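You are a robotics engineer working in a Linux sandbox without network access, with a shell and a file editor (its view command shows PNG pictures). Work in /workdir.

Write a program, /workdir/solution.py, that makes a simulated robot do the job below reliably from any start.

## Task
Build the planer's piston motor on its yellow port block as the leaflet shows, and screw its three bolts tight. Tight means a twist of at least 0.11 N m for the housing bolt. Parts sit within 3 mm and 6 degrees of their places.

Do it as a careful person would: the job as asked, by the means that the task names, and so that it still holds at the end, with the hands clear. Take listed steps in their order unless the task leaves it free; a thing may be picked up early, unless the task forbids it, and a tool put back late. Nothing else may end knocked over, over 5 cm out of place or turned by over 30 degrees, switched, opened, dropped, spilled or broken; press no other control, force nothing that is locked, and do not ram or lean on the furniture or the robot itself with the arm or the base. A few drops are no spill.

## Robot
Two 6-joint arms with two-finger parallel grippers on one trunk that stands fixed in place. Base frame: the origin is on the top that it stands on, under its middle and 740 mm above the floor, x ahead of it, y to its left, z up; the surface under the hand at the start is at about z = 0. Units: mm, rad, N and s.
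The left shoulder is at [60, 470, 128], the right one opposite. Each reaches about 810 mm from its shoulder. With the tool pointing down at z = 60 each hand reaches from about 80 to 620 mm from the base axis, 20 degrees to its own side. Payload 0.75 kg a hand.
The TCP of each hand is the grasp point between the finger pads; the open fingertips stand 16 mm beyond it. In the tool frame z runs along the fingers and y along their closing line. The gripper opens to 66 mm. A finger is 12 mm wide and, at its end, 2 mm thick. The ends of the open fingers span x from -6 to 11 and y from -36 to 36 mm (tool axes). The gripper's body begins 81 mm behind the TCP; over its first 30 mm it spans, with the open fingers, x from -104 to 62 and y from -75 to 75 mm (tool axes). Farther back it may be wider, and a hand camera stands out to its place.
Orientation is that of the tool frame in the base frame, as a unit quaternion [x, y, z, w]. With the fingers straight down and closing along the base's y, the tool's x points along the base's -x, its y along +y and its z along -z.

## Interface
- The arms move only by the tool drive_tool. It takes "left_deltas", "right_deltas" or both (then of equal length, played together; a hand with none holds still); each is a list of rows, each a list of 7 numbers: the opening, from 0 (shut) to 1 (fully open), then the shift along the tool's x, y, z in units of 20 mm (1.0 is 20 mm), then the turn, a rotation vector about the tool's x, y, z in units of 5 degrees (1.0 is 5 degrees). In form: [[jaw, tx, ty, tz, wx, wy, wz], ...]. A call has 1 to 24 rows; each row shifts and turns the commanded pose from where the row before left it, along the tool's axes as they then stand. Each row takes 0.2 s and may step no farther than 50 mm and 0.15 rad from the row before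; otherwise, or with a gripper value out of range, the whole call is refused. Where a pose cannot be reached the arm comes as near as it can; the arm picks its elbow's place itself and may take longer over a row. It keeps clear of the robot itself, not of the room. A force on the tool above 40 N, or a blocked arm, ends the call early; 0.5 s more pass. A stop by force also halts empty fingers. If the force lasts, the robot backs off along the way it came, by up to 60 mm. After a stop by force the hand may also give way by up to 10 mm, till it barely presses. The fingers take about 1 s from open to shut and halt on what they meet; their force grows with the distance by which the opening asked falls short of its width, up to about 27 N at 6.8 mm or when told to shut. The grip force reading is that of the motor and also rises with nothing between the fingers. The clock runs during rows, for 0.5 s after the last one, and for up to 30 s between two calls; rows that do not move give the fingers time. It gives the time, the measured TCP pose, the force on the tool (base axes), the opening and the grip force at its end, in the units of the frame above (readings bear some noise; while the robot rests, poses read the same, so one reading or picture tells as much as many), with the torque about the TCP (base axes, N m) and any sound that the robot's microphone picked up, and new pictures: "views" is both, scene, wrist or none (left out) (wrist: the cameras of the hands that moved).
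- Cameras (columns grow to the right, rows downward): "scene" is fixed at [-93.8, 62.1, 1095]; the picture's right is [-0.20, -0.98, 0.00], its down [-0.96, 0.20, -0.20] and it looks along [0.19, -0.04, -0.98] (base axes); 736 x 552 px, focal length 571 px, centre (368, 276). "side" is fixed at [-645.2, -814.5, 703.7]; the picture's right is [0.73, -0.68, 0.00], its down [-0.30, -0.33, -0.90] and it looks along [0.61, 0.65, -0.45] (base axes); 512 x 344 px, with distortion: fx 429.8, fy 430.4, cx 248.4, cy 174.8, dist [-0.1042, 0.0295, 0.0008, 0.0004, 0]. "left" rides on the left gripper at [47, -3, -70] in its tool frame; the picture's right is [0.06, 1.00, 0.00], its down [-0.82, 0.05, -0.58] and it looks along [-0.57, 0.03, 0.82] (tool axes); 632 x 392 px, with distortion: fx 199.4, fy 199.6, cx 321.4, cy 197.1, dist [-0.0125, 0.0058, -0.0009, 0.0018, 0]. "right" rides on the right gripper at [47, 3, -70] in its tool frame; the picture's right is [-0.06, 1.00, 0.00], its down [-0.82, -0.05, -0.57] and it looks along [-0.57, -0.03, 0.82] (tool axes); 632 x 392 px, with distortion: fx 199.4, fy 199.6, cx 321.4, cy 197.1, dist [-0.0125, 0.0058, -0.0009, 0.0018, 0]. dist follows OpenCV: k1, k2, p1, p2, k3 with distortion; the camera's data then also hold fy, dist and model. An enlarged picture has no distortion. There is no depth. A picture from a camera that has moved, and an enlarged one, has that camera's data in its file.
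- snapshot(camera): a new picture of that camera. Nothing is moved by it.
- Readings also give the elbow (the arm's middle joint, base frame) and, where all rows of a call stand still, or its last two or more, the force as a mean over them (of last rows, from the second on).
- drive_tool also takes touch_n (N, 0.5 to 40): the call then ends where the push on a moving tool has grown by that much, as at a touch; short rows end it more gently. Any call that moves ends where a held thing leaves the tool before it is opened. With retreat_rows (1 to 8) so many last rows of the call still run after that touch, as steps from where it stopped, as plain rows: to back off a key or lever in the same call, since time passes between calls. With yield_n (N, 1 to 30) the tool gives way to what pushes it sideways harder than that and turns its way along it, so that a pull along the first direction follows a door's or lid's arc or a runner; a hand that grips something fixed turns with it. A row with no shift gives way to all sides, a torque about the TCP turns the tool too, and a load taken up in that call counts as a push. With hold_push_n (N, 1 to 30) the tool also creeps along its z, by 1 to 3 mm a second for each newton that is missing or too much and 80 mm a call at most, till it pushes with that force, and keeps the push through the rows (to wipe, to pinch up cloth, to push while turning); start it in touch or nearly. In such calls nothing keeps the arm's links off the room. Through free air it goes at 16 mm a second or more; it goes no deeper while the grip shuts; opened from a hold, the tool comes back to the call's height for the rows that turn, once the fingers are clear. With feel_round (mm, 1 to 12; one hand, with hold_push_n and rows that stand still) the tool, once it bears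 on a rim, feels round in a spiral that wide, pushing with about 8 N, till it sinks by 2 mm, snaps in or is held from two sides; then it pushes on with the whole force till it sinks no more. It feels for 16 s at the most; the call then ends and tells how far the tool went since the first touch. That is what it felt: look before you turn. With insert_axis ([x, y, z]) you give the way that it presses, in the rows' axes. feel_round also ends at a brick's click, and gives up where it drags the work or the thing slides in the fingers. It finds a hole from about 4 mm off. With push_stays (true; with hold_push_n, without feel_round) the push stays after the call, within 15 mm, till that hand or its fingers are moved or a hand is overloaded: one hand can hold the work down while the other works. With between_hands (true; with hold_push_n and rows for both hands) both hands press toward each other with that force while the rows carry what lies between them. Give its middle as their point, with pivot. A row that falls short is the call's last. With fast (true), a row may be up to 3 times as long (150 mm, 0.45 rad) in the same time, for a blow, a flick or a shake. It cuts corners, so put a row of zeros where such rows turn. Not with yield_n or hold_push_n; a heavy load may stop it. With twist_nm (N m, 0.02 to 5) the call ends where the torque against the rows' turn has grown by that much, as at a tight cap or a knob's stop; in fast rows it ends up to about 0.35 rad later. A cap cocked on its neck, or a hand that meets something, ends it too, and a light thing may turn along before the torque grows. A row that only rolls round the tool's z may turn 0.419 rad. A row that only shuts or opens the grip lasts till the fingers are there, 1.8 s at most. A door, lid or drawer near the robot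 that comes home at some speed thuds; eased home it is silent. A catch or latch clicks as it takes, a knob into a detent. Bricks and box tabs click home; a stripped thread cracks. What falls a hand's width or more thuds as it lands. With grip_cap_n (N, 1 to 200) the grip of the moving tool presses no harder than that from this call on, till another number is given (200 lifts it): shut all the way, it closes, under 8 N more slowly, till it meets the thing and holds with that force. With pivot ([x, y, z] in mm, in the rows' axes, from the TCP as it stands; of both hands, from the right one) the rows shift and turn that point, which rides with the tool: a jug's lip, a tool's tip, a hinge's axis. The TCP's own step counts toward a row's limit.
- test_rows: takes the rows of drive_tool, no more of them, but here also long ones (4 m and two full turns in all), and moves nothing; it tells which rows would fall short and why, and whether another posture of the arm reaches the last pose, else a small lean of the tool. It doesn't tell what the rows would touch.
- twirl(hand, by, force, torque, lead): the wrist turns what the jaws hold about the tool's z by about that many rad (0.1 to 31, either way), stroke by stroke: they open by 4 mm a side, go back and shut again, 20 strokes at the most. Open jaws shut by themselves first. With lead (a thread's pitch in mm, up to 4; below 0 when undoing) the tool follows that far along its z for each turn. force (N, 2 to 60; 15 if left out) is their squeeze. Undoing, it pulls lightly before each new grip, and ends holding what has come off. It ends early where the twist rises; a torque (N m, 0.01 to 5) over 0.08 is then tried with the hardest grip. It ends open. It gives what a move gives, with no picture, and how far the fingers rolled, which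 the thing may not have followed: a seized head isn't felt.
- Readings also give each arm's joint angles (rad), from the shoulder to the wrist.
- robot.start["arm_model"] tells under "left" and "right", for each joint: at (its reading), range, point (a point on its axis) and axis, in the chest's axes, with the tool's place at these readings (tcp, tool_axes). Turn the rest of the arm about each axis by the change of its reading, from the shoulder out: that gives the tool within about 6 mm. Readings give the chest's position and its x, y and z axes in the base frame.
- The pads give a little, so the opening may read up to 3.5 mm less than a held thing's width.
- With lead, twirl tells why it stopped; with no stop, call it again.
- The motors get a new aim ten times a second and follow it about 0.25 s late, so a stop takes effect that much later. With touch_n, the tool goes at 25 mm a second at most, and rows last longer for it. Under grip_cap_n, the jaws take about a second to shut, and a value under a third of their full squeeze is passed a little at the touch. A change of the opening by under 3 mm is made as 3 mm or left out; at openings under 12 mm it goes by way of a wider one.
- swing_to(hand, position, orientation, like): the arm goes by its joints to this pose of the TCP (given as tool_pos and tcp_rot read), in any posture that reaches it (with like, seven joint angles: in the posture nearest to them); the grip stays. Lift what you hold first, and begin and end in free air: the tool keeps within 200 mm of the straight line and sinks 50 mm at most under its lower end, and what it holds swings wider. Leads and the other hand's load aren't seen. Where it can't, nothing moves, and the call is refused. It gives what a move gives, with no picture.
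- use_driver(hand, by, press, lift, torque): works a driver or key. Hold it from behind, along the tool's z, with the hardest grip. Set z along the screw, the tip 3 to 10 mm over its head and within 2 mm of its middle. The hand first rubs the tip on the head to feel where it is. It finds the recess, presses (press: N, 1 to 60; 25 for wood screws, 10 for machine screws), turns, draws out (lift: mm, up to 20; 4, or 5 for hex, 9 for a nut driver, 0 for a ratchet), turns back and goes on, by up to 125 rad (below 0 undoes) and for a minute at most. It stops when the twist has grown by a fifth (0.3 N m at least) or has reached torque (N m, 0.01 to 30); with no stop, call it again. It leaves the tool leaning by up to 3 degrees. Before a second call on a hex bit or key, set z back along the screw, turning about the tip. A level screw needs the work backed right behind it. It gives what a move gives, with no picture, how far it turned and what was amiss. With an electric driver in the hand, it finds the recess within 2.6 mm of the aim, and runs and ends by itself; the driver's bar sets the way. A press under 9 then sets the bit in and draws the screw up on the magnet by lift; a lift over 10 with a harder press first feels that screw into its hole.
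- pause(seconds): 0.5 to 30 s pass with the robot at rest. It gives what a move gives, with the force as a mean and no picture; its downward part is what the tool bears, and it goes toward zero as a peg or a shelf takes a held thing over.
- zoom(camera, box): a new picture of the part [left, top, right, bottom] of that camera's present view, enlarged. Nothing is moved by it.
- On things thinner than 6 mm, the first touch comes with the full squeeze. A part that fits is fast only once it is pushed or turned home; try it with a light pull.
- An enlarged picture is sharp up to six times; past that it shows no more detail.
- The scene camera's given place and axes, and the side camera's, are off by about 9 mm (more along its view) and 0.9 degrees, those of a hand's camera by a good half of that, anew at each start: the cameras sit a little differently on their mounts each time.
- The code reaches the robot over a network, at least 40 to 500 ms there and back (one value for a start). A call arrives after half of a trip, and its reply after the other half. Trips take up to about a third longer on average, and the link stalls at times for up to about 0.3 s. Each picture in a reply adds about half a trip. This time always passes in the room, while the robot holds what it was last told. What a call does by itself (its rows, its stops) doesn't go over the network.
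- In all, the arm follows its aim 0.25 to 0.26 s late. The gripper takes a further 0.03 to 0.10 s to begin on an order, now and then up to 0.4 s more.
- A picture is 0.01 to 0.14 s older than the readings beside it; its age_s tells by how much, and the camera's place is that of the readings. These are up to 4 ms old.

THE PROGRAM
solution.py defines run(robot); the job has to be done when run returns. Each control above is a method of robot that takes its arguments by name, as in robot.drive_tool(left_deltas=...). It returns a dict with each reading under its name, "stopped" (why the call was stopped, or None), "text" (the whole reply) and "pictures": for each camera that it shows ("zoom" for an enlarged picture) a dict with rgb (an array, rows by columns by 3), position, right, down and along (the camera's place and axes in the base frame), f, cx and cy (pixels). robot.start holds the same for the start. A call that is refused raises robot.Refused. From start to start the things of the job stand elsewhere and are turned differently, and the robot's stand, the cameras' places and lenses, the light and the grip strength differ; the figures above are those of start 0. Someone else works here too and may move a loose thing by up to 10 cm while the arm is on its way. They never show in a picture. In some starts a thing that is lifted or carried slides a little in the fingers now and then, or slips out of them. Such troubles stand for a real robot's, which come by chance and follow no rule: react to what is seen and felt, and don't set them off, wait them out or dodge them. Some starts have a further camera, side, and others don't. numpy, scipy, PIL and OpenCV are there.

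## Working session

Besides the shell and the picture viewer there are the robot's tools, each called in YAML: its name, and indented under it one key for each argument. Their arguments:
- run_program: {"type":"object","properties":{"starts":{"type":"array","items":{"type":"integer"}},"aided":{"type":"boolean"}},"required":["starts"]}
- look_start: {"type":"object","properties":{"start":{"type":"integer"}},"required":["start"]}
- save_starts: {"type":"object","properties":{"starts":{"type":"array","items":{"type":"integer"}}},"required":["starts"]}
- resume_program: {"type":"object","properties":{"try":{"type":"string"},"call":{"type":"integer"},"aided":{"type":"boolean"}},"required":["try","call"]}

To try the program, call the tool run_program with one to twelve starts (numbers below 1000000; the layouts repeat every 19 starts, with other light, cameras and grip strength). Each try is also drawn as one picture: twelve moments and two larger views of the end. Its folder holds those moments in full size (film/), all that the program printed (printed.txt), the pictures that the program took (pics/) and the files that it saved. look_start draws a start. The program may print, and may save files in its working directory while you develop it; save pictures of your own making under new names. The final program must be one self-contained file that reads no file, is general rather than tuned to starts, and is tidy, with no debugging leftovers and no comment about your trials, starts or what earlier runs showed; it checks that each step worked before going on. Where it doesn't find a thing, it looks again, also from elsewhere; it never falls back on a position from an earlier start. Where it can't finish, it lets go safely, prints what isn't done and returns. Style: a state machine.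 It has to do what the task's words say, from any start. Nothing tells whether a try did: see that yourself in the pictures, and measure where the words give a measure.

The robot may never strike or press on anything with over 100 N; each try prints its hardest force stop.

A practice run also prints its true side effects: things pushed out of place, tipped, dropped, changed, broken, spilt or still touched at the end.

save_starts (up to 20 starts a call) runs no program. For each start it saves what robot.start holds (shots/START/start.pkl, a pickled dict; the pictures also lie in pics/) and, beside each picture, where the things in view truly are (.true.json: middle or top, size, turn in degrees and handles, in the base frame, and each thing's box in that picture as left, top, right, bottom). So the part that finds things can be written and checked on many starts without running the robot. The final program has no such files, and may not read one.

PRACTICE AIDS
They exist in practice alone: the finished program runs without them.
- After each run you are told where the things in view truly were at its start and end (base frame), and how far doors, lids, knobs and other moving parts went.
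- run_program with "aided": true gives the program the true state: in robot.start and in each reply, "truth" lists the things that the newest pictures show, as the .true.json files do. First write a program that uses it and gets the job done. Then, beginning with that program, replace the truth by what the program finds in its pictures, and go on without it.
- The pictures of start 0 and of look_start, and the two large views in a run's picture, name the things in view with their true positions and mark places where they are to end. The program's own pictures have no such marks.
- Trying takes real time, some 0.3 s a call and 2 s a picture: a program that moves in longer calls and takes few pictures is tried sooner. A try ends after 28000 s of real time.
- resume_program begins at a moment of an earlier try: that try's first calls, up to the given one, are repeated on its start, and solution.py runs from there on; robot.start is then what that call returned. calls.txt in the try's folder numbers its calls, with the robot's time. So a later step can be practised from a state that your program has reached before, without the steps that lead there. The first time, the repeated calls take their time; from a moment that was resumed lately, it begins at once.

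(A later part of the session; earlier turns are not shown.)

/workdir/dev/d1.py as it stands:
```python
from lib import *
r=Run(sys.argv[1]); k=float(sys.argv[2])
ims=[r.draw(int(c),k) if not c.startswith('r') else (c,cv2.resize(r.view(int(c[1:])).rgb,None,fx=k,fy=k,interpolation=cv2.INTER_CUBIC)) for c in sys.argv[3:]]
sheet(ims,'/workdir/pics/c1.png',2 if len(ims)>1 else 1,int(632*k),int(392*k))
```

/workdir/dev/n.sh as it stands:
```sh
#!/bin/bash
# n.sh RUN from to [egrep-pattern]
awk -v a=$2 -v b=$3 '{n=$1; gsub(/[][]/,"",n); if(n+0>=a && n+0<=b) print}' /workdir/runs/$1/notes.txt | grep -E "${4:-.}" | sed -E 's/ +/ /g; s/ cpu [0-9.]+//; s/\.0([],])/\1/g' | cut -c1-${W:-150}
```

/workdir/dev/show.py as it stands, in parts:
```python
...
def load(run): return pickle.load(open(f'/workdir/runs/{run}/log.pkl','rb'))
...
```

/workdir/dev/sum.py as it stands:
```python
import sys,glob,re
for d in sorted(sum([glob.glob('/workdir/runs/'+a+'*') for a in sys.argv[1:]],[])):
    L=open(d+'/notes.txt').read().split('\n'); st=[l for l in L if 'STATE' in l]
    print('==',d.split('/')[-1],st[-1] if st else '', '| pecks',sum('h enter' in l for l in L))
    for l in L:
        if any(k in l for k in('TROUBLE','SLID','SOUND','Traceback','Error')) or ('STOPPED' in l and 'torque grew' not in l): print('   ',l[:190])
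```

View /workdir/pics/c1.png

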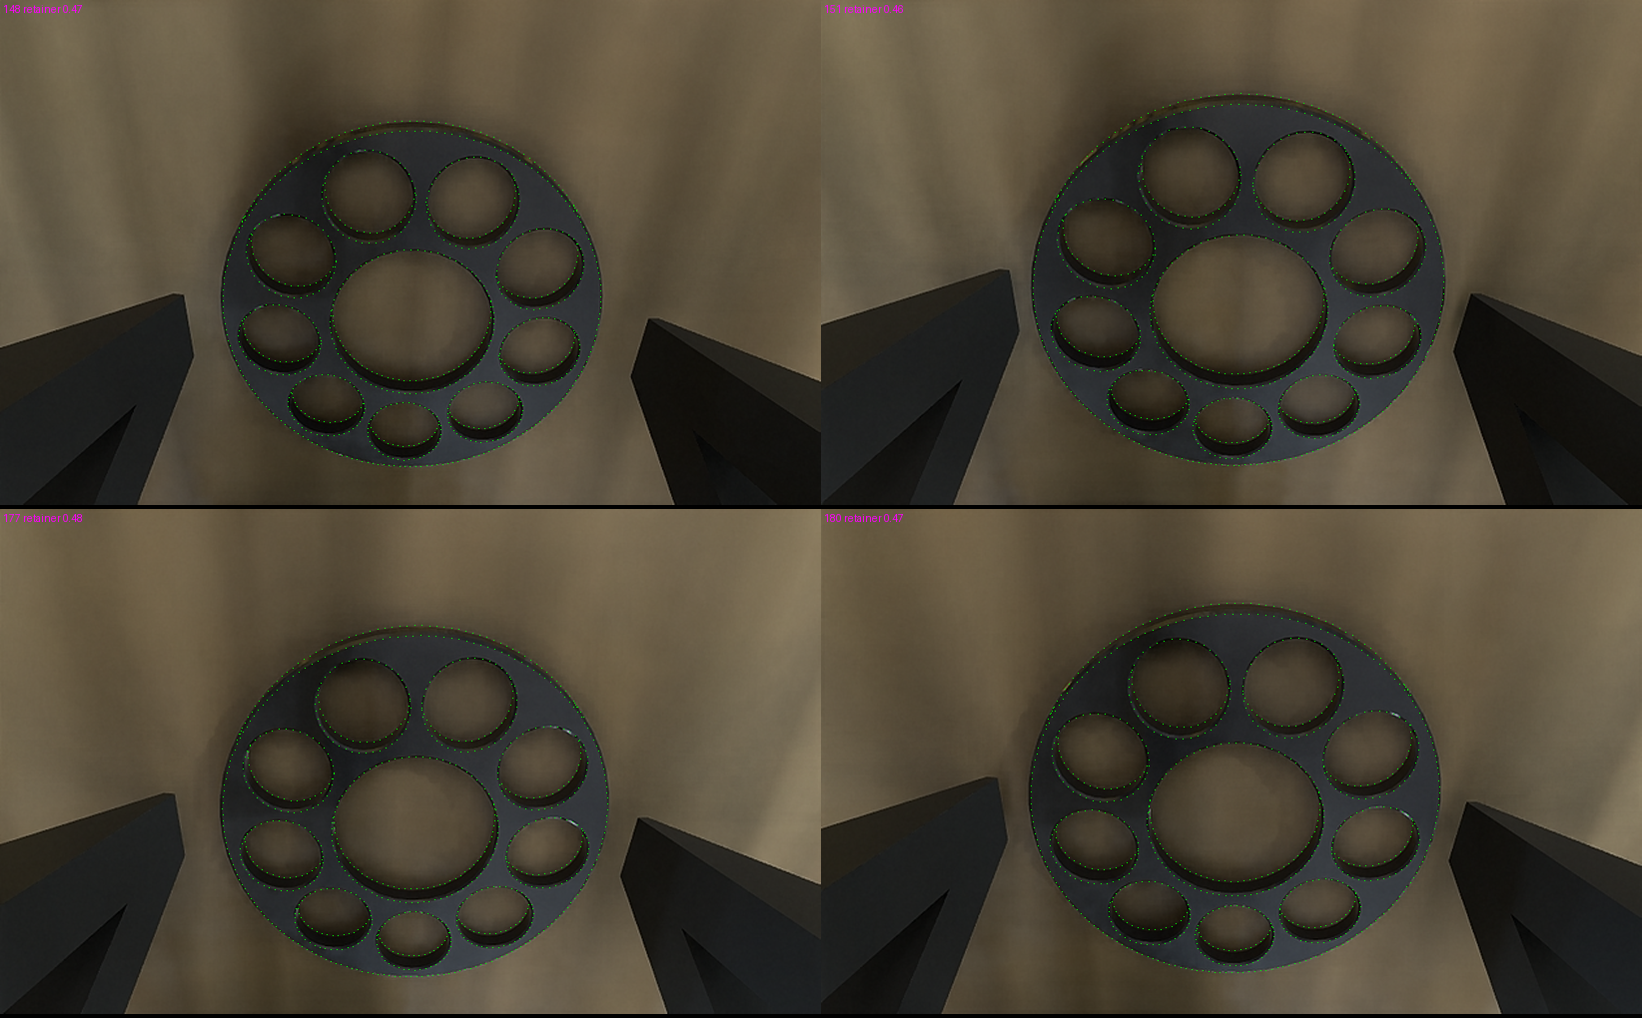

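```bash
cd /workdir; ls runs | tr '\n' ' '; echo; for d in runs/02[2-7]*; do grep -H -B0 -A1 "held thing left" $d/notes.txt | grep -E "STOPPED|SOUND" | sed 's/runs\///; s/notes.txt//; s/the commanded pose.*//' | cut -c1-140;  grep -H "TROUBLE.*held thing" $d/notes.txt | sed 's/runs\///; s/notes.txt//' | cut -c1-75; done
```

```text
001_start0 003_start0 004_start0 004_start1 004_start2 005_start0 005_start1 005_start2 006_start0 006_start1 006_start10 006_start15 006_start18 006_start5 006_start6 007_start0 007_start1 008_start0 008_start1 008_start2 008_start3 008_start4 009_start0 010_start0 011_start0 011_start1 012_start0 012_start3 013_start0 013_start1 013_start2 013_start3 013_start4 014_start1 014_start2 015_start1 015_start2 016_start1 017_start1 018_start1 018_start2 019_start1 020_start1 021_start1 022_start1 023_start1 024_start1 025_start1 025_start12 025_start13 026_start19 026_start21 026_start22 026_start23 026_start24 026_start25 026_start26 026_start27 027_start28 027_start29 027_start30 027_start31 027_start32 027_start33 027_start34 027_start35 
025_start1/:[360] drive_tool STOPPED stopped in row 8 (right hand): the held thing left the tool; 
025_start1/:[360] TROUBLE fetch piston 8 Trouble('stopped in row 8 (right h
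025_start13/:[152] drive_tool STOPPED stopped in row 6 (right hand): the held thing left the tool; 
025_start13/:[152] TROUBLE fetch piston 15 Trouble('stopped in row 6 (right
026_start26/:[158] drive_tool STOPPED stopped in row 7 (right hand): the held thing left the tool; 
026_start26/:[203] drive_tool STOPPED stopped in row 10 (right hand): the held thing left the tool; 
026_start26/:[158] TROUBLE fetch piston 15 Trouble('stopped in row 7 (right
026_start26/:[203] TROUBLE fetch piston 14 Trouble('stopped in row 10 (righ
027_start29/:[73] drive_tool STOPPED stopped in row 9 (left hand): the held thing left the tool; 
027_start29/:[368] drive_tool STOPPED stopped in row 7 (right hand): the held thing left the tool; 
027_start29/:[73] TROUBLE fetch cylinder barrel 18 Trouble('stopped in row 
027_start29/:[368] TROUBLE fit piston 9 Trouble('stopped in row 7 (right ha
027_start30/:[129] drive_tool STOPPED stopped in row 13 (left hand): the held thing left the tool; 
027_start30/-[129] SOUND heard thud
027_start30/:[129] TROUBLE fit piston retainer 16 Trouble('stopped in row 1
027_start31/:[145] drive_tool STOPPED stopped in row 7 (right hand): the held thing left the tool; 
027_start31/:[145] TROUBLE fetch piston 15 Trouble('stopped in row 7 (right
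027_start32/:[626] drive_tool STOPPED stopped in row 6 (right hand): the held thing left the tool; 
027_start32/:[626] TROUBLE fetch housing bolt 1 Trouble('stopped in row 6 (
027_start33/:[128] drive_tool STOPPED stopped in row 6 (left hand): the held thing left the tool; 
027_start33/:[653] drive_tool STOPPED stopped in row 7 (right hand): the held thing left the tool; 
027_start33/:[128] TROUBLE fit piston retainer 16 Trouble('stopped in row 6
027_start33/:[653] TROUBLE fetch housing bolt 2 Trouble('stopped in row 7 (
```

```bash
cd /workdir; python3 - <<'E'
import pickle,glob,numpy as np
for d in sorted(glob.glob('runs/02[5-7]*')):
    try: L,F=pickle.load(open(d+'/log.pkl','rb'))
    except Exception as e: continue
    for i,(c,n,t,k,r) in enumerate(L):
        if r.get('stopped') and 'left the tool' in r['stopped']:
            side='left' if 'left_deltas' in k else 'right'
            # find the closing
            j=i
            while not (L[j][1]=='drive_tool' and (L[j][3].get(side+'_deltas') or [[0]])[0][0]>0): j-=1
            cl=L[j+1]
            while cl[1]!='drive_tool': j+=1; cl=L[j+1]
            p0=np.array(cl[4][side+'_tool_pos']); p1=np.array(r[side+'_tool_pos'])
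            print(d[5:],c,side,'dt %.1f'%(r['time']-cl[4]['time']),'from',p0,'delta',np.round(p1-p0),'w0',cl[4][side+'_grip_width'],'w',r[side+'_grip_width'],r.get('heard'), 't=%.0f'%r['time'])
E
grep -h -i -E "slip|slid|drop|moved|someone" runs/02[5-7]*/printed.txt | sort | uniq -c | sort -rn | head; python3 dev/sum.py 025 026 027 | grep -E "==|SLID"
```

```text
025_start1 360 right dt 3.0 from [  55.2 -207.4   60.7] delta [ 0.  0. 40.] w0 12.2 w 0.0 None t=643
025_start13 152 right dt 2.8 from [ 157.3 -173.1   58.3] delta [ 1.  0. 31.] w0 12.3 w 0.0 None t=313
026_start26 158 right dt 2.5 from [  72.  -270.1   60.3] delta [ 0.  0. 32.] w0 12.4 w 0.0 None t=292
026_start26 203 right dt 2.7 from [  72.3 -224.2   60.5] delta [ 0.  0. 41.] w0 12.4 w 0.0 None t=356
027_start29 73 left dt 3.6 from [179.1 152.5  39.9] delta [ 1. -1. 42.] w0 59.5 w 37.1 None t=169
027_start29 368 right dt 5.9 from [  55.7 -163.8   62. ] delta [ 32.  31. 120.] w0 12.2 w 0.0 None t=692
027_start30 129 left dt 6.9 from [ 68.2 220.7  30. ] delta [  95. -163.  112.] w0 58.7 w 0.0 thud t=256
027_start31 145 right dt 2.7 from [  55.1 -249.8   58.9] delta [ 0.  1. 39.] w0 12.2 w 0.0 None t=288
027_start32 626 right dt 3.0 from [ 253.  -308.8  110.8] delta [ 1.  1. 31.] w0 11.8 w 0.0 None t=1229
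027_start33 128 left dt 5.6 from [ 64.8 228.1  26.7] delta [ 16. -27. 115.] w0 59.1 w 0.0 None t=246
027_start33 653 right dt 2.6 from [ 251.4 -260.6  111.7] delta [-1.  1. 37.] w0 11.9 w 0.0 None t=1124
      6 Trouble: it found no way there; nothing moved
== 025_start1 [670] STATE finish piston 8 t=1375 | pecks 36
    [193] SLID piston [-1.64 -0.6   0.71] [ 0.69 -1.48  0.15]
== 025_start12 [1022] STATE finish None 0 t=1962 | pecks 68
    [549] SLID motor housing [ 2.18  0.1  -0.83] [-0.06  1.51 -0.07]
    [638] SLID housing bolt [ 1.69  0.35 -0.11] [-0.16  1.14  0.12]
    [656] SLID housing bolt [ 3.52 -0.24  0.98] [ 0.05  1.25 -0.36]
== 025_start13 [1028] STATE finish None 0 t=2084 | pecks 68
    [60] SLID valve plate [ 0.12 -0.01 -0.11] [0.19 1.78 0.04]
    [320] SLID piston [ 1.49 -0.07  0.18] [ 0.06  1.95 -0.04]
    [451] SLID piston [-1.68  0.04  0.08] [-0.03 -1.88 -0.12]
    [544] SLID motor housing [1.21 0.4  5.73] [-0.53  0.25 -1.31]
    [553] SLID motor housing [ 1.6  -0.04 -0.28] [0.06 0.99 0.09]
    [568] SLID motor housing [ 1.55 -0.34 -0.32] [0.22 0.85 0.24]
    [585] SLID housing bolt [-1.95  0.54 -1.99] [-0.04 -1.02  0.31]
    [588] SLID housing bolt [ 4.05 -0.02  3.35] [-0.08  4.93 -0.2 ]
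    [600] SLID housing bolt [ 0.23 -3.47  0.29] [ 1.2   0.1  -3.34]
    [672] SLID housing bolt [-1.52  0.14  0.89] [-0.01 -0.54  0.38]
== 026_start19 [1087] STATE finish None 0 t=1998 | pecks 66
    [205] SLID piston [ 4.49  0.21 -2.27] [-0.03  3.73 -0.26]
    [567] SLID housing bolt [ 2.17  0.2  -0.27] [-0.07  1.39  0.15]
    [598] SLID housing bolt [ 1.85 -0.03 -0.31] [ 0.02  1.16 -0.09]
    [623] SLID housing bolt [-0.32  0.36  1.54] [-0.23  0.41  0.17]
    [626] SLID housing bolt [ 2.08  0.09 -0.27] [-0.05  1.35 -0.11]
== 026_start21 [1007] STATE finish None 0 t=1853 | pecks 70
    [440] SLID drive shaft [-1.59 -0.15 -0.14] [ 0.07 -0.98  0.01]
    [530] SLID housing bolt [ 0.48 -1.06  1.45] [ 0.03  2.31 -0.17]
    [543] SLID housing bolt [-1.63  0.11  0.54] [-0.1  -0.94 -0.13]
    [563] SLID housing bolt [ 1.73  0.32 -0.13] [-0.16  1.1   0.31]
    [578] SLID housing bolt [-1.54  0.13  0.31] [ 0.   -0.97  0.12]
    [614] SLID housing bolt [ 2.96  0.05 -0.66] [-0.02  1.87 -0.  ]
    [631] SLID housing bolt [-1.58 -0.21  1.04] [ 0.08 -0.73 -0.13]
    [635] SLID housing bolt [ 2.78 -0.33 -1.01] [ 0.13  1.62 -0.38]
    [645] SLID housing bolt [-2.07  0.15  1.  ] [-0.05 -1.13  0.16]
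== 026_start22 [737] STATE finish drive shaft 6 t=1276 | pecks 48
    [63] SLID valve plate [ 0.24 -0.02 -0.07] [0.18 4.31 0.  ]
    [91] SLID cylinder barrel [ 2.77  0.07 -0.07] [-0.14  5.47 -0.39]
    [178] SLID piston [-1.52 -0.08  0.58] [ 0.03 -1.35  0.02]
== 026_start23 [598] STATE finish drive shaft 6 t=1011 | pecks 44
== 026_start24 [1202] STATE finish None 0 t=2225 | pecks 74
    [359] SLID piston [-1.63  0.18 -0.19] [-0.29 -2.11 -0.14]
    [463] SLID piston [ 3.68  0.02 -2.57] [ 0.1   2.8  -0.33]
    [467] SLID piston [-5.32 -0.18  2.65] [ 0.15 -4.72  0.01]
    [578] SLID motor housing [0.19 1.52 0.01] [-1.14  0.14  0.25]
    [680] SLID housing bolt [ 2.76  0.3  -0.39] [-0.17  1.68  0.14]
    [743] SLID housing bolt [ 3.    0.58 -0.35] [-0.23  1.91  0.87]
    [781] SLID housing bolt [-3.26 -0.94 -2.41] [ 0.21  0.2  -1.04]
    [784] SLID housing bolt [5.19 0.24 3.9 ] [-0.21  4.67  0.13]
== 026_start25 [1068] STATE finish None 0 t=2015 | pecks 70
    [86] SLID cylinder barrel [ 1.55 -0.   -0.08] [-0.01  2.81 -0.16]
    [513] SLID thrust plate [ 0.46 -0.02 -0.27] [ 0.04  8.1  -0.29]
    [627] SLID housing bolt [ 1.19 -0.27  1.59] [-0.17  3.1   0.16]
    [630] SLID housing bolt [ 1.93  0.47 -1.21] [-0.18  0.97  0.42]
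    [671] SLID housing bolt [ 2.71  0.5  -0.16] [-0.24  1.77  0.28]
    [698] SLID housing bolt [-0.97  1.09  1.63] [-0.5   0.43 -0.07]
    [701] SLID housing bolt [ 2.14  0.25 -0.48] [-0.16  1.31  0.06]
== 026_start26 [251] STATE finish piston 14 t=411 | pecks 12
== 026_start27 [994] STATE finish None 0 t=1917 | pecks 70
    [373] SLID piston [ 2.77 -0.01 -2.12] [0.1  1.74 0.07]
    [377] SLID piston [-4.33  0.23  2.13] [-0.28 -3.59 -0.28]
    [391] SLID piston [-1.85 -0.06 -0.28] [ 0.06 -2.3   0.28]
    [554] SLID housing bolt [-1.94  0.09  0.81] [-0.01 -1.04 -0.11]
    [571] SLID housing bolt [ 1.83  0.17 -0.04] [0.   1.24 0.27]
    [613] SLID housing bolt [-2.21  0.04  1.18] [-0.04 -1.12 -0.03]
== 027_start28 [1353] STATE finish None 0 t=2495 | pecks 47
    [93] SLID cylinder barrel [ 1.77  0.01 -0.07] [-0.02  3.27  0.27]
    [145] SLID piston retainer [ 0.56 -0.06 -0.23] [-0.25 14.64 -0.25]
    [654] SLID housing bolt [ 1.87  0.54 -0.67] [-0.24  1.05  0.29]
    [690] SLID housing bolt [ 2.17  0.41 -0.16] [-0.2   1.38  0.13]
    [715] SLID housing bolt [ 2.66 -0.15 -0.22] [ 0.01  1.69 -0.24]
    [743] SLID housing bolt [-1.71 -0.38  0.88] [-1.15 -1.11 -7.41]
    [746] SLID housing bolt [ 5.89 -0.65 -0.97] [ 0.29  3.64 -0.4 ]
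    [755] SLID housing bolt [ 2.25  0.37 -0.31] [-0.13  1.46  0.34]
== 027_start29 [1297] STATE finish piston 7 t=3231 | pecks 40
    [97] SLID cylinder barrel [0.01 0.22 2.25] [-0.43 -0.03 -0.05]
    [174] SLID piston [-0.32 -0.05  1.77] [ 0.05 -0.53  0.01]
    [970] SLID piston [ 2.37 -0.04 -5.43] [ 0.15 -0.66  0.41]
    [1001] SLID piston [2.47 0.15 0.42] [-0.21  3.23  0.11]
    [1011] SLID piston [ 3.29 -0.56 -0.89] [ 0.41  3.66 -0.71]
    [1027] SLID piston [ 2.54  0.08 -1.48] [ 0.13  1.95 -0.08]
    [1033] SLID piston [ 2.75 -0.02  0.8 ] [ 0.07  1.46 -0.1 ]
    [1093] SLID piston [-1.66 -0.04 -0.36] [ 0.07 -2.27  0.04]
== 027_start30 [336] STATE finish piston retainer 16 t=648 | pecks 3
== 027_start31 [1059] STATE finish None 0 t=2051 | pecks 41
    [76] SLID cylinder barrel [-0.13  0.01  3.49] [-0.06 -0.43 -1.63]
    [493] SLID drive shaft [-1.5  -0.11 -0.22] [ 0.04 -0.99 -0.03]
    [603] SLID housing bolt [ 0.61 -1.04  1.91] [ 0.56  0.12 -0.47]
    [606] SLID housing bolt [ 1.41  0.28 -1.81] [-0.07  0.56  0.18]
    [631] SLID housing bolt [ 0.6  -0.42  2.43] [0.36 0.34 0.51]
    [667] SLID housing bolt [-0.42 -0.32  1.36] [-0.27 -0.39 -2.4 ]
    [670] SLID housing bolt [2.64 0.19 0.98] [-0.11  1.27 -0.33]
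== 027_start32 [1035] STATE finish None 0 t=2160 | pecks 37
    [75] SLID cylinder barrel [-0.    0.09  2.48] [-0.1  -0.16  0.78]
    [442] SLID drive shaft [-1.62  0.24 -0.29] [-0.18 -1.03 -0.05]
    [568] SLID housing bolt [-0.32 -0.78  1.54] [ 0.37 -0.33 -0.27]
    [571] SLID housing bolt [ 2.04  0.61 -0.88] [-0.32  1.08  0.17]
    [600] SLID housing bolt [ 2.17  0.12 -0.53] [-0.06  1.28  0.05]
    [625] SLID housing bolt [0.35 0.04 1.41] [-0.84 -0.12 -3.83]
    [647] SLID housing bolt [ 2.66  0.29 -0.54] [-0.15  1.63 -0.1 ]
== 027_start33 [1105] STATE finish None 0 t=2051 | pecks 41
    [621] SLID housing bolt [ 2.73  0.07 -0.69] [-0.03  1.61 -0.07]
    [675] SLID housing bolt [ 2.51  0.23 -0.41] [-0.09  1.53  0.39]
    [697] SLID housing bolt [0.21 0.41 1.42] [-1.07 -0.26 -4.05]
    [700] SLID housing bolt [ 1.94 -0.28 -0.53] [ 0.09  1.16 -0.81]
== 027_start34 [1023] STATE finish None 0 t=2010 | pecks 41
    [460] SLID drive shaft [-2.15  0.11  0.26] [-0.05 -1.17  0.01]
    [565] SLID housing bolt [0.59 0.23 1.61] [0.25 0.04 2.73]
    [568] SLID housing bolt [ 2.16 -0.02 -1.45] [ 0.07  1.05 -0.36]
    [601] SLID housing bolt [ 2.39  0.08 -0.88] [-0.02  1.34 -0.26]
    [630] SLID housing bolt [0.29 0.45 1.15] [-1.07 -0.17 -3.6 ]
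    [633] SLID housing bolt [ 2.13 -0.01 -0.8 ] [-0.05  1.23 -0.7 ]
    [636] SLID housing bolt [-0.15 -0.    1.96] [-0.08  0.3  -0.17]
== 027_start35 [1030] STATE finish None 0 t=2196 | pecks 39
    [585] SLID housing bolt [-0.62 -1.3   1.84] [ 0.72 -0.22 -0.38]
    [588] SLID housing bolt [ 2.72  0.22 -1.06] [-0.08  1.49  0.1 ]
    [612] SLID housing bolt [ 0.04 -1.05  2.04] [ 0.59 -0.11 -0.24]
    [616] SLID housing bolt [ 2.52  0.2  -0.64] [-0.05  1.51  0.26]
    [646] SLID housing bolt [-0.17 -1.63  1.72] [ 0.88 -0.24 -0.46]
    [649] SLID housing bolt [ 2.5   0.2  -0.73] [-0.08  1.46  0.02]
```

```bash
cd /workdir; dev/n.sh 027_start29 368 400 "fit|STATE|truth" | head -50; cd dev; python3 d1.py 027_start29 1.3 r373 r376 r378 r380
```

```text
[368] truth motor piston [[12, -215, 7], 88, 89]
[368] truth motor piston [[59, -214, 29], -90, 1]
[368] TROUBLE fit piston 9 Trouble('stopped in row 7 (right hand): the held thing left the tool; the commanded pose is now the measured one')
[368] STATE recover piston 9 t=692
[370] STATE find piston 9 t=695
[373] fit piston f 690 sup 0.23 mer 0.20 d [-12.11 7.9 -1.84] [-6.41 -6.9 9.3 ] chi 3.0
[376] fit piston f 690 sup 0.22 mer 0.21 d [-11.78 -5.84 11.93] [-4.83 -0.39 10.07] chi 1.7
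[378] fit piston f 380 sup 0.82 mer 0.77 d [ 3.95 1.03 -34.88] [ 0.82 -2.62 -0. ] chi 3.5
[378] fit piston f 380 sup 0.74 mer 0.74 d [-1.06 0.75 -0.27] [ 0.61 2.04 35.84] chi 0.7
[378] fit piston f 380 sup 0.36 mer 0.36 d [ 1.73 -0.91 0.59] [-1.46 -1.98 5.88] chi 0.6
[378] fit piston f 380 sup 0.44 mer 0.43 d [ 4.24 -0.2 0.46] [ 1.48 -6.36 -32.02] chi 1.4
[378] fit piston f 380 sup 0.37 mer 0.36 d [4.91 0.09 0.31] [ 2.33 -7.39 -30.28] chi 1.6
[378] fit piston f 380 sup 0.84 mer 0.78 d [ 3.39 7.83 -36.83] [ 3.1 -2. -0.01] chi 3.7
[378] fit piston f 380 sup 0.34 mer 0.33 d [ 4.01 -1.09 -0.18] [ 0.15 -6.62 -28.72] chi 1.3
[378] fit piston f 380 sup 0.23 mer 0.22 d [-0.07 2.64 -0.19] [ 2.26 1.22 -17.85] chi 1.0
[380] fit piston f 690 sup 0.94 mer 0.93 d [-4.01 -0.48 -0.02] [0.01 0.02 0.2 ] chi 0.3
[383] fit piston f 690 sup 0.94 mer 0.91 d [-40.55 1.85 -4.29] [-0.64 0.4 3.69] chi 2.6
[386] fit piston f 690 sup 0.94 mer 0.94 d [-3.34 -0.02 -0.02] [0.09 0.06 0.16] chi 0.2
[389] fit piston f 690 sup 0.48 mer 0.47 d [-36.38 8.48 4.86] [0.3 1.33 6.47] chi 2.1
[392] fit piston f 690 sup 0.25 mer 0.23 d [-19.99 63.73 10.02] [ 5.4 1.56 -12.5 ] chi 2.6
[395] fit piston f 690 sup 0.14 mer 0.12 d [-61.5 16.97 22.73] [ 2.55 6.81 -9.95] chi 2.1
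[397] fit piston f 528 sup 0.75 mer 0.75 d [ 2.2 0.03 -0.23] [ 0.72 -4.28 -31.42] chi 0.9
[397] fit piston f 528 sup 0.39 mer 0.39 d [-3.16 1.27 0.05] [ 1.66 2.51 -14.71] chi 0.7
[397] fit piston f 528 sup 0.39 mer 0.38 d [ 5. 1.36 -0.07] [-0.32 -8.97 37.56] chi 1.7
[397] fit piston f 528 sup 0.60 mer 0.53 d [ 9.81 4.02 -40.93] [ 1.41 -4.48 0.01] chi 4.3
[397] fit piston f 528 sup 0.30 mer 0.28 d [-16.2 4.39 -0.74] [-2.05 -0.45 29.79] chi 1.8
[397] fit piston f 528 sup 0.29 mer 0.26 d [-11.01 -3.8 -5.53] [ 7.87 -12.85 -26.47] chi 3.0
[397] fit piston f 528 sup 0.32 mer 0.31 d [-2.35 -0.13 2.24] [ 0.43 4.56 -2.68] chi 0.9
[397] fit piston f 528 sup 0.22 mer 0.21 d [ 1.01 -0.13 -0.72] [-1.35 -4.57 1.65] chi 0.9
[399] fit piston f 690 sup 0.18 mer 0.16 d [-37.43 -11.32 7.15] [ 1.06 11.38 -12.7 ] chi 2.2
[399] fit piston f 690 sup 0.25 mer 0.24 d [-6.6 5.87 0.01] [ 3.73 8.6 -1.02] chi 1.9
```

View /workdir/pics/c1.png

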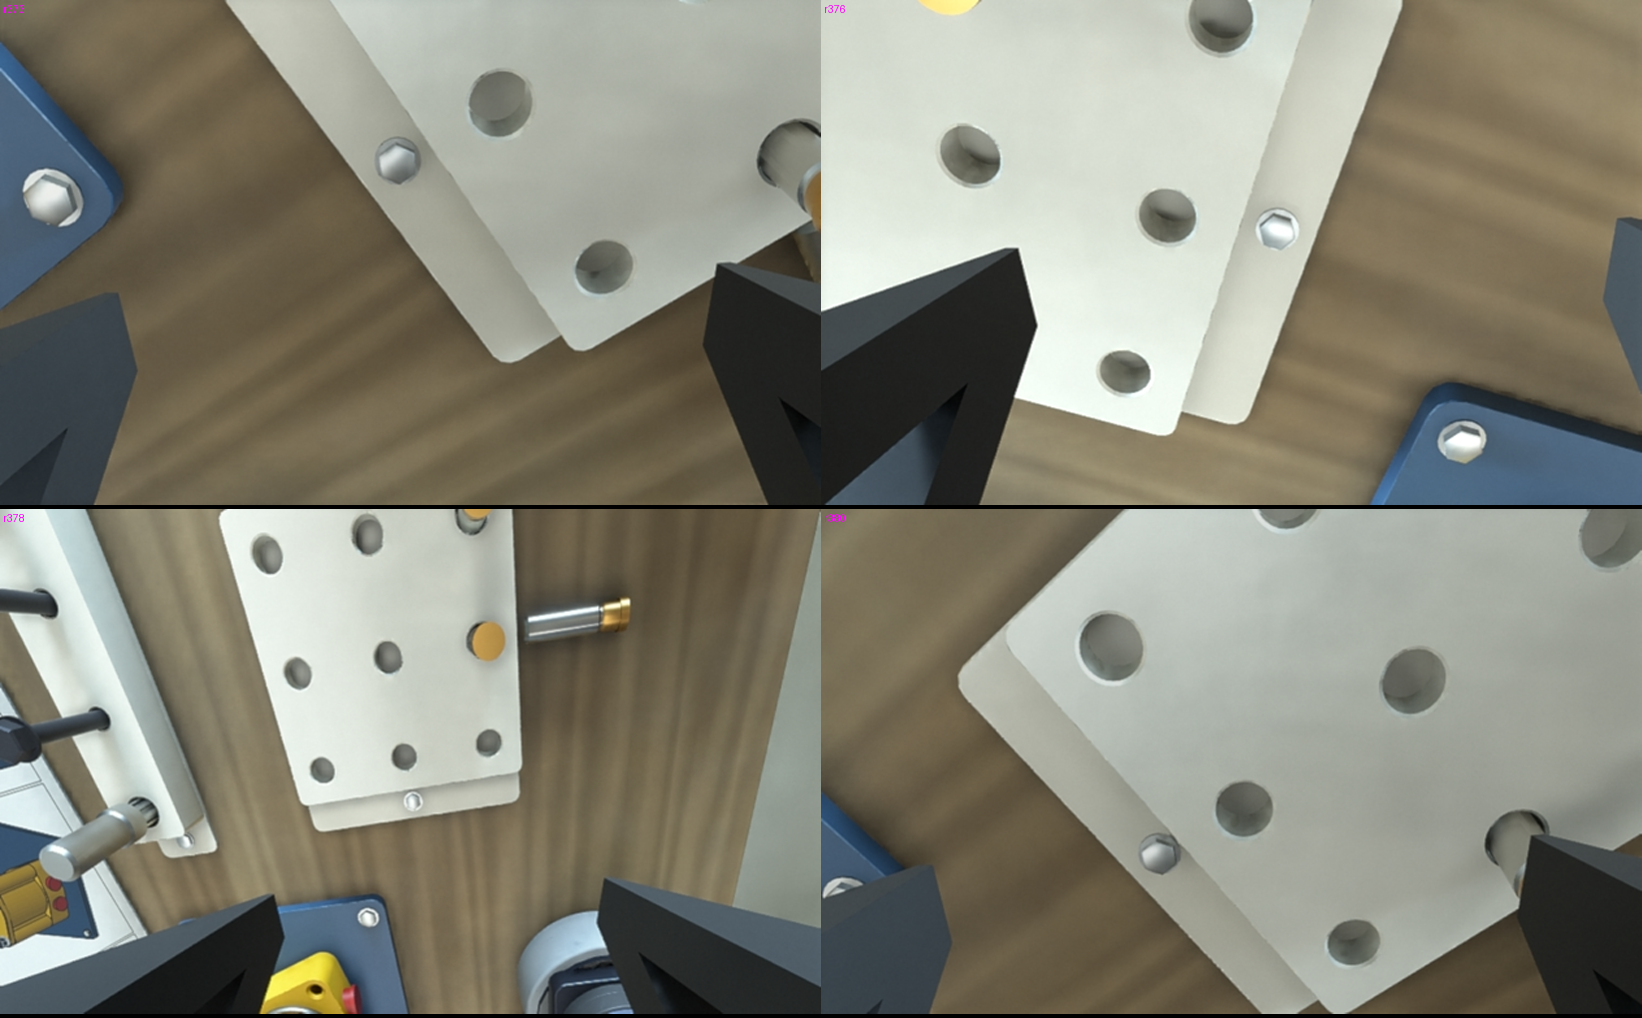

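```bash
cd /workdir; for s in 31 32; do echo == $s; grep -E "truth motor housing|at motor housing" runs/027_start$s/notes.txt | head -4; done; dev/n.sh 027_start31 535 560 "fit|STATE|TROU" | head -24;  echo; dev/n.sh 027_start28 143 160 | head -40
```

```text
== 31
[1]      truth motor housing [[283.0, 315.0, 49.0], -48.0, 0]
[11]    at motor housing [289.33 306.16  -0.01] 41.9
[40]    at motor housing [277.41 312.38  -0.01] 41.7
[537]      truth motor housing [[244.0, 269.0, 49.0], -48.0, 0]
== 32
[1]      truth motor housing [[295.0, 317.0, 49.0], -103.0, 0]
[11]    at motor housing [285.77 313.52   0.02] 107.3
[40]    at motor housing [286.66 321.16   0.02] 107.7
[489]      truth motor housing [[357.0, 336.0, 49.0], -104.0, 0]
[535] STATE check thrust plate 5 t=944
[536] fit port block f 479 sup 0.78 mer 0.77 d [ 0.14 0.58 -0.18] [0.05 0.03 0.04] chi 0.9
[536] fit cylinder barrel f 479 sup 0.96 mer 0.96 d [-0.05 0.02 0.03] [-0. -0. -0.] chi 0.2
[536] fit drive shaft f 479 sup 0.66 mer 0.66 d [ 0.04 -0.14 -0.15] [ 0.06 0.17 -0. ] chi 0.6
[536] fit thrust plate f 479 sup 0.78 mer 0.78 d [-0.14 0.14 0.68] [0.03 0.23 0. ] chi 0.4
[536] STATE fetch motor housing 4 t=944
[538] fit motor housing f 353 sup 0.03 mer 0.02 d [-4.01 -3.44 3.55] [-0.61 0.41 0.05] chi 1.1
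[538] TROUBLE fetch motor housing 4 Trouble('the motor housing is not where it should be')
[538] STATE recover motor housing 4 t=950
[540] STATE find motor housing 4 t=953
[542] fit motor housing f 435 sup 0.71 mer 0.52 d [-60.2 -2.89 -0.48] [ 1.52 -0.3 0.42] chi 6.8
[545] fit motor housing f 507 sup 0.62 mer 0.62 d [-2.43 -1.94 -0.85] [-0.71 0.14 -0.26] chi 0.3
[545] STATE fetch motor housing 4 t=967
[548] fit motor housing f 356 sup 0.62 mer 0.62 d [ 2.46 -2.12 0.62] [-0.55 -0.28 0.17] chi 0.3
[550] fit motor housing f 330 sup 0.58 mer 0.57 d [-0.36 -0.12 -0.17] [ 0.14 0.04 -0.09] chi 0.8
[554] fit motor housing f 297 sup 0.58 mer 0.58 d [ 0.05 -0.27 0. ] [0.02 0.07 0. ] chi 0.6
[558] fit motor housing f 295 sup 0.59 mer 0.58 d [-0.67 -0.42 0.18] [-0.02 0.48 -0.1 ] chi 1.1
[558] fit motor housing f 295 sup 0.59 mer 0.58 d [-0.67 -0.42 0.19] [-0.01 0.48 -0.1 ] chi 1.1
[559] STATE fit motor housing 4 t=996

[143] truth piston retainer [[209, -2, 106], -88, 13]
[143] mv l n 4 dq [ -1 4 26 1 -30 4] mm [-0.2 -1.6 3.1] tcp [209. -0.5 119.7] contact
[143] h enter z107 [-0.07 -1.64 -3.43] F [-0.5, 2.4, -1.1]
[143] h sink z102 [-0.03 -2.43 2. ] F [-0.5, 2.4, -1.1]
[144] truth ball guide [[209, 0, 100], 91, 0]
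[144] truth piston retainer [[209, -2, 106], -88, 14]
[144] mv l n 2 dq [-2 0 16 2 -9 -4] mm [-0.5 -1.8 5.1] tcp [208.7 0.1 119.7] contact
[144] h sink z102 [-0.35 -1.95 1.99] F [-1.1, 2.6, -1.3]
[145] fit piston retainer f 414 sup 0.19 mer 0.18 d [-0.14 -0.21 -0.75] [0.79 0.18 1.34] chi 1.3
[145] fit piston retainer f 414 sup 0.68 mer 0.64 d [-0.06 0.55 0.23] [14.64 -0.21 0.2 ] chi 3.2
[145] SLID piston retainer [ 0.56 -0.06 -0.23] [-0.25 14.64 -0.25]
[145] fit port block f 414 sup 0.76 mer 0.75 d [0.17 0.13 0.13] [ 0.02 -0.01 0.04] chi 0.6
[145] fit cylinder barrel f 414 sup 0.73 mer 0.73 d [0.03 0.03 0.11] [ 0.05 -0.04 0.06] chi 0.4
[145] fit ball guide f 414 sup 0.84 mer 0.81 d [-0.24 0.41 0.06] [-0.63 -0.6 -0.02] chi 2.7
[145] h insert z102 [-0.53 -1.5 2.21] F [-1.1, 2.6, -1.3]
[146] truth ball guide [[210, 0, 100], 90, 0]
[146] truth piston retainer [[209, -2, 107], -88, 14]
[147] truth piston retainer [[209, -2, 105], -87, 17]
[148] mv l n 5 dq [ 0 -12 -97 0 109 0] mm [-0. -0.7 1.2] tcp [209.1 -1.3 157.7] contact
[148] STATE check piston retainer 16 t=296
[149] fit port block f 424 sup 0.78 mer 0.78 d [-0.26 0.24 0.05] [0.02 0.05 0.04] chi 0.7
[149] fit cylinder barrel f 424 sup 0.73 mer 0.73 d [0.01 0.09 0.02] [ 0.07 -0.02 -0.01] chi 0.4
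[149] fit ball guide f 424 sup 0.57 mer 0.56 d [ 0.04 0.19 -0.38] [-0.56 -0.12 0.02] chi 2.0
[149] fit piston retainer f 424 sup 0.25 mer 0.24 d [-0.8 0.38 -1.62] [ 0.12 -0.41 1.37] chi 1.4
[149] TROUBLE check piston retainer 16 Trouble('the piston retainer is not where it should be')
[149] PLACED piston retainer [0.01 0.01 0.03] [0. 0. 0.27]
[149] STATE recover piston retainer 16 t=296
[151] mv l n 1 dq [ 0 0 -16 0 16 0] mm [ 0.1 -1.9 3.1] tcp [209.2 -3.4 166.3] contact
[151] STATE find piston retainer 16 t=299
[152] mv l n 15 dq [ 53 -43 -122 -2 188 1429] mm [ 0.3 -1.7 3.6] tcp [179.9 6.3 227.1] 
[153] fit piston retainer f 690 sup 0.63 mer 0.58 d [ 0.8 -0.02 2. ] [15.97 -5.68 -0.32] chi 3.7
[155] mv l n 24 dq [ -112 -2 15 -2 -3 -2311] mm [ 0.7 -0.1 0.6] tcp [231.1 24.3 224.2] 
[156] fit piston retainer f 690 sup 0.69 mer 0.69 d [-3.6 -1.46 0.43] [-0.91 0.58 -0.1 ] chi 0.3
[157] fit port block f 690 sup 0.74 mer 0.74 d [-2.8 -0.01 0.55] [-0.13 0.4 -0.18] chi 0.4
[157] fit cylinder barrel f 690 sup 0.66 mer 0.65 d [0.05 0.25 0.05] [ 0.1 0.04 -0. ] chi 0.9
[157] fit ball guide f 690 sup 0.60 mer 0.59 d [-0.07 0.34 -0.28] [-0.31 -0.72 -0. ] chi 2.0
[157] fit piston retainer f 690 sup 0.69 mer 0.68 d [ 2.02 -0.64 -0.49] [ 0.21 -0.36 0.29] chi 1.1
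[157] STATE fetch piston retainer 16 t=312
[158] mv l n 8 dq [ 106 207 -182 -102 132 562] mm [ 1. -0.9 0.7] tcp [208.1 -3.8 178.3] 
[159] fit piston retainer f 426 sup 0.74 mer 0.73 d [ 1.77 -0.11 0.51] [-0.02 -0.18 0.03] chi 0.8
```

```bash
cd /workdir; python3 dev/sum.py 027_start28 | grep -v SLID; dev/n.sh 027_start28 1035 1100 | grep -v "fit port\|fit motor" | head -90
```

```text
== 027_start28 [1353] STATE finish None 0 t=2495 | pecks 47
    [149] TROUBLE check piston retainer 16 Trouble('the piston retainer is not where it should be')
    [712] TROUBLE fit housing bolt 2 Trouble('the housing bolt is held up')
    [1063] TROUBLE tighten housing bolt 0 Trouble('the fingers missed')
    [1087] drive_tool STOPPED stopped in row 5 (right hand): the force on the tool passed its limit at 40 N (the readings are from after the stop); the commanded pose is now the measured one
    [1087] TROUBLE tighten housing bolt 0 Trouble('stopped in row 5 (right hand): the force on the tool passed its limit at 40 N (the readings are from after the stop); the commanded pose is now
    [1121] drive_tool STOPPED stopped in row 5 (right hand): the force on the tool passed its limit at 40 N (the readings are from after the stop); the commanded pose is now the measured one
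    [1121] TROUBLE tighten housing bolt 0 Trouble('stopped in row 5 (right hand): the force on the tool passed its limit at 40 N (the readings are from after the stop); the commanded pose is now
    [1162] TROUBLE tighten housing bolt 0 Trouble('the fingers missed')
    [1203] TROUBLE tighten housing bolt 0 Trouble('the fingers missed')
[1035] mv r n 1 dq [ -7 29 -101 0 30 0] mm [ -8.1 -18.4 -15.6] tcp [177. -56.4 147.5] 
[1036] mv r n 5 dq [ -5 38 -79 -4 2 -6] mm [ -9.9 -18.7 -15. ] tcp [175.3 -55.9 138.3] 
[1037] mv r n 1 dq [ -8 25 -91 -8 20 0] mm [ -9.8 -20.2 -17. ] tcp [175.4 -57.9 136. ] 
[1038] mv r n 1 dq [ -8 29 -104 -5 29 0] mm [ -9.6 -19.7 -15.2] tcp [175.6 -57.8 137.9] 
[1039] mv r n 1 dq [ -7 31 -101 -6 26 0] mm [ -9.2 -21.1 -16.6] tcp [175.9 -59. 136.3] 
[1040] mv r n 1 dq [ -7 30 -106 -2 26 0] mm [ -9.9 -18.9 -17.8] tcp [175.2 -56.8 135.2] 
[1041] mv r n 1 dq [ -9 23 -99 -5 26 0] mm [-10. -18.4 -18. ] tcp [175.1 -56.3 135.1] 
[1042] mv r n 1 dq [ -9 22 -98 -6 27 0] mm [ -9.9 -18.7 -17. ] tcp [175.3 -56.6 136.1] 
[1043] mv r n 1 dq [ -8 25 -98 -8 26 0] mm [ -9.9 -17.8 -14.5] tcp [175.3 -55.9 138.8] 
[1046] mv r n 1 dq [ -9 31 -90 -4 17 0] mm [-10.5 -19.2 -17.5] tcp [174.8 -56.8 133.9] 
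[1047] mv r n 1 dq [ -9 24 -100 -7 28 0] mm [-10. -18.9 -15.8] tcp [175.2 -57. 135.9] 
[1048] mv r n 1 dq [ -8 29 -100 -6 28 0] mm [-10.1 -18.6 -15.7] tcp [175.1 -56.5 135.9] 
[1049] mv r n 1 dq [ -8 26 -96 -8 24 0] mm [ -9.8 -20.8 -17.2] tcp [175.4 -58.5 134.3] 
[1050] mv r n 1 dq [ -7 29 -105 -5 28 0] mm [ -9.8 -19.9 -16.2] tcp [175.4 -57.9 135.4] 
[1051] mv r n 1 dq [ -6 29 -102 -8 26 0] mm [-10.4 -18.7 -16.7] tcp [174.8 -56.6 135. ] 
[1052] mv r n 1 dq [ -8 25 -98 -10 26 0] mm [-10.1 -17.5 -15.4] tcp [175.1 -55.5 136.4] 
[1055] mv r n 1 dq [ -9 31 -92 -8 23 0] mm [-10.1 -19.6 -16.3] tcp [175.2 -57.3 133.6] 
[1056] mv r n 1 dq [ -7 26 -98 -8 24 0] mm [-10.8 -19.9 -17.6] tcp [174.4 -57.7 132.4] 
[1057] mv r n 1 dq [ -9 23 -98 -7 21 0] mm [-10.3 -18.7 -15.8] tcp [174.8 -56.8 134.3] 
[1058] mv r n 1 dq [ -8 22 -90 -8 15 0] mm [-10. -20. -15.9] tcp [175.2 -57.8 134.2] 
[1059] mv r n 1 dq [ -7 27 -98 -7 22 0] mm [-11.2 -19.3 -16.7] tcp [174. -57.1 133.4] 
[1060] mv r n 1 dq [ -9 24 -97 -10 22 0] mm [ -9.6 -21. -16.2] tcp [175.6 -59. 133.9] 
[1061] mv r n 1 dq [ -8 31 -105 -3 26 0] mm [-10.1 -21. -17. ] tcp [175.1 -58.9 132.9] 
[1063] TROUBLE tighten housing bolt 0 Trouble('the fingers missed')
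[1063] STATE recover housing bolt 0 t=1981
[1065] mv r n 4 dq [ 0 -22 -121 0 143 1] mm [ 0.7 -19.2 -4.4] tcp [176.2 -76.2 176.4] contact
[1065] STATE tighten housing bolt 0 t=1984
[1067] mv r n 5 dq [ 1 134 -204 10 -3 -20] mm [ -3.9 -17.9 -12.4] tcp [181.4 -55.3 158.7] 
[1068] mv r n 4 dq [ -1 41 -81 7 15 -9] mm [ -8.2 -18.4 -15.4] tcp [177.1 -55.6 148.4] 
[1069] fit housing bolt f 622 sup 0.47 mer 0.46 d [-0.96 0.03 -2.12] [-0.02 0.31 20.48] chi 1.3
[1070] mv r n 1 dq [-10 18 -74 10 0 682] mm [-19.1 -17.6 -19.3] tcp [165.6 -54.5 142.9] 
[1071] mv r n 1 dq [-11 11 -89 -48 7 0] mm [-18.3 -15.6 -18.3] tcp [166.4 -53.1 144.5] 
[1072] mv r n 1 dq [-20 12 -82 -27 7 0] mm [-18.7 -17. -18.8] tcp [166. -54.4 143.6] 
[1073] mv r n 1 dq [-22 16 -92 -24 14 0] mm [-18.9 -17.4 -18.8] tcp [165.8 -54.9 143.5] 
[1074] mv r n 1 dq [-21 14 -90 -26 8 0] mm [-18.9 -16.8 -19.2] tcp [165.7 -54.3 143.3] 
[1075] mv r n 1 dq [-24 13 -89 -22 9 0] mm [-19. -17.9 -20.1] tcp [165.7 -55.2 142.2] 
[1076] mv r n 1 dq [-24 17 -97 -20 17 0] mm [-19.3 -16.8 -19.9] tcp [165.5 -54.3 142.5] 
[1077] mv r n 6 dq [-23 22 -71 -22 -15 17] mm [-20. -14.8 -16.1] tcp [164.5 -51.3 136.5] 
[1078] mv r n 1 dq [-26 16 -81 -26 15 0] mm [-20.6 -14.1 -17.5] tcp [164.1 -51.6 134.9] 
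[1079] mv r n 1 dq [-28 10 -79 -24 10 0] mm [-21.2 -15.7 -18.7] tcp [163.6 -53.1 133.8] 
[1080] mv r n 1 dq [-27 15 -90 -26 18 0] mm [-21. -15.9 -18.2] tcp [163.7 -53.5 134.3] 
[1081] mv r n 1 dq [-28 18 -92 -24 19 0] mm [-20.8 -15.2 -17.9] tcp [164. -52.8 134.5] 
[1082] mv r n 1 dq [-29 15 -87 -22 17 0] mm [-20.5 -15.1 -17.2] tcp [164.2 -52.8 135.3] 
[1083] mv r n 1 dq [-28 19 -90 -22 20 0] mm [-20.2 -14. -16.2] tcp [164.6 -51.8 136.3] 
[1084] mv r n 1 dq [-28 17 -84 -21 17 0] mm [-20.4 -14.9 -17.1] tcp [164.3 -52.4 135.3] 
[1087] drive_tool STOPPED stopped in row 5 (right hand): the force on the tool passed its limit at 40 N (the readings are from after the stop); the co
[1087] TROUBLE tighten housing bolt 0 Trouble('stopped in row 5 (right hand): the force on the tool passed its limit at 40 N (the readings are from af
[1087] STATE recover housing bolt 0 t=2026
[1089] mv r n 4 dq [ 0 -20 -113 0 134 2] mm [ -3.8 -14.1 2.7] tcp [162.9 -77.7 183.6] contact
[1089] STATE tighten housing bolt 0 t=2029
[1091] mv r n 5 dq [ -17 131 -172 -18 -49 -16] mm [ -1.4 -15.2 -10.7] tcp [183.6 -52.5 159.4] 
[1092] mv r n 4 dq [ 4 28 -56 5 -1 -3] mm [ -2. -13.9 -4.2] tcp [182.9 -51.5 159.2] 
[1093] fit housing bolt f 689 sup 0.59 mer 0.59 d [ 0. 0.67 -0.84] [ 0.99 0.44 14.08] chi 1.3
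[1094] mv r n 1 dq [ 9 39 -70 -5 15 -244] mm [ -0.2 -13.9 -2.6] tcp [184.6 -51.5 158.8] 
[1095] mv r n 1 dq [ 3 32 -59 10 8 0] mm [ -0.7 -12.7 -2.9] tcp [184.2 -50.3 158.7] 
[1096] mv r n 1 dq [ 3 32 -59 6 14 0] mm [ -1.6 -12.8 -2.6] tcp [183.3 -50.5 158.8] 
[1097] mv r n 1 dq [ 1 30 -56 6 7 0] mm [ -2.2 -13.2 -2.8] tcp [182.7 -50.8 158.7] 
[1098] mv r n 1 dq [ 0 33 -60 5 10 0] mm [ -2.8 -13.4 -2.9] tcp [182.4 -51.1 158.6] 
[1099] mv r n 1 dq [ 0 34 -61 5 10 0] mm [ -2.8 -13.3 -2.9] tcp [182.2 -51. 158.7] 
[1100] mv r n 1 dq [ 0 35 -64 3 14 0] mm [ -2.9 -13.2 -2.9] tcp [182.2 -50.8 158.7] 
```

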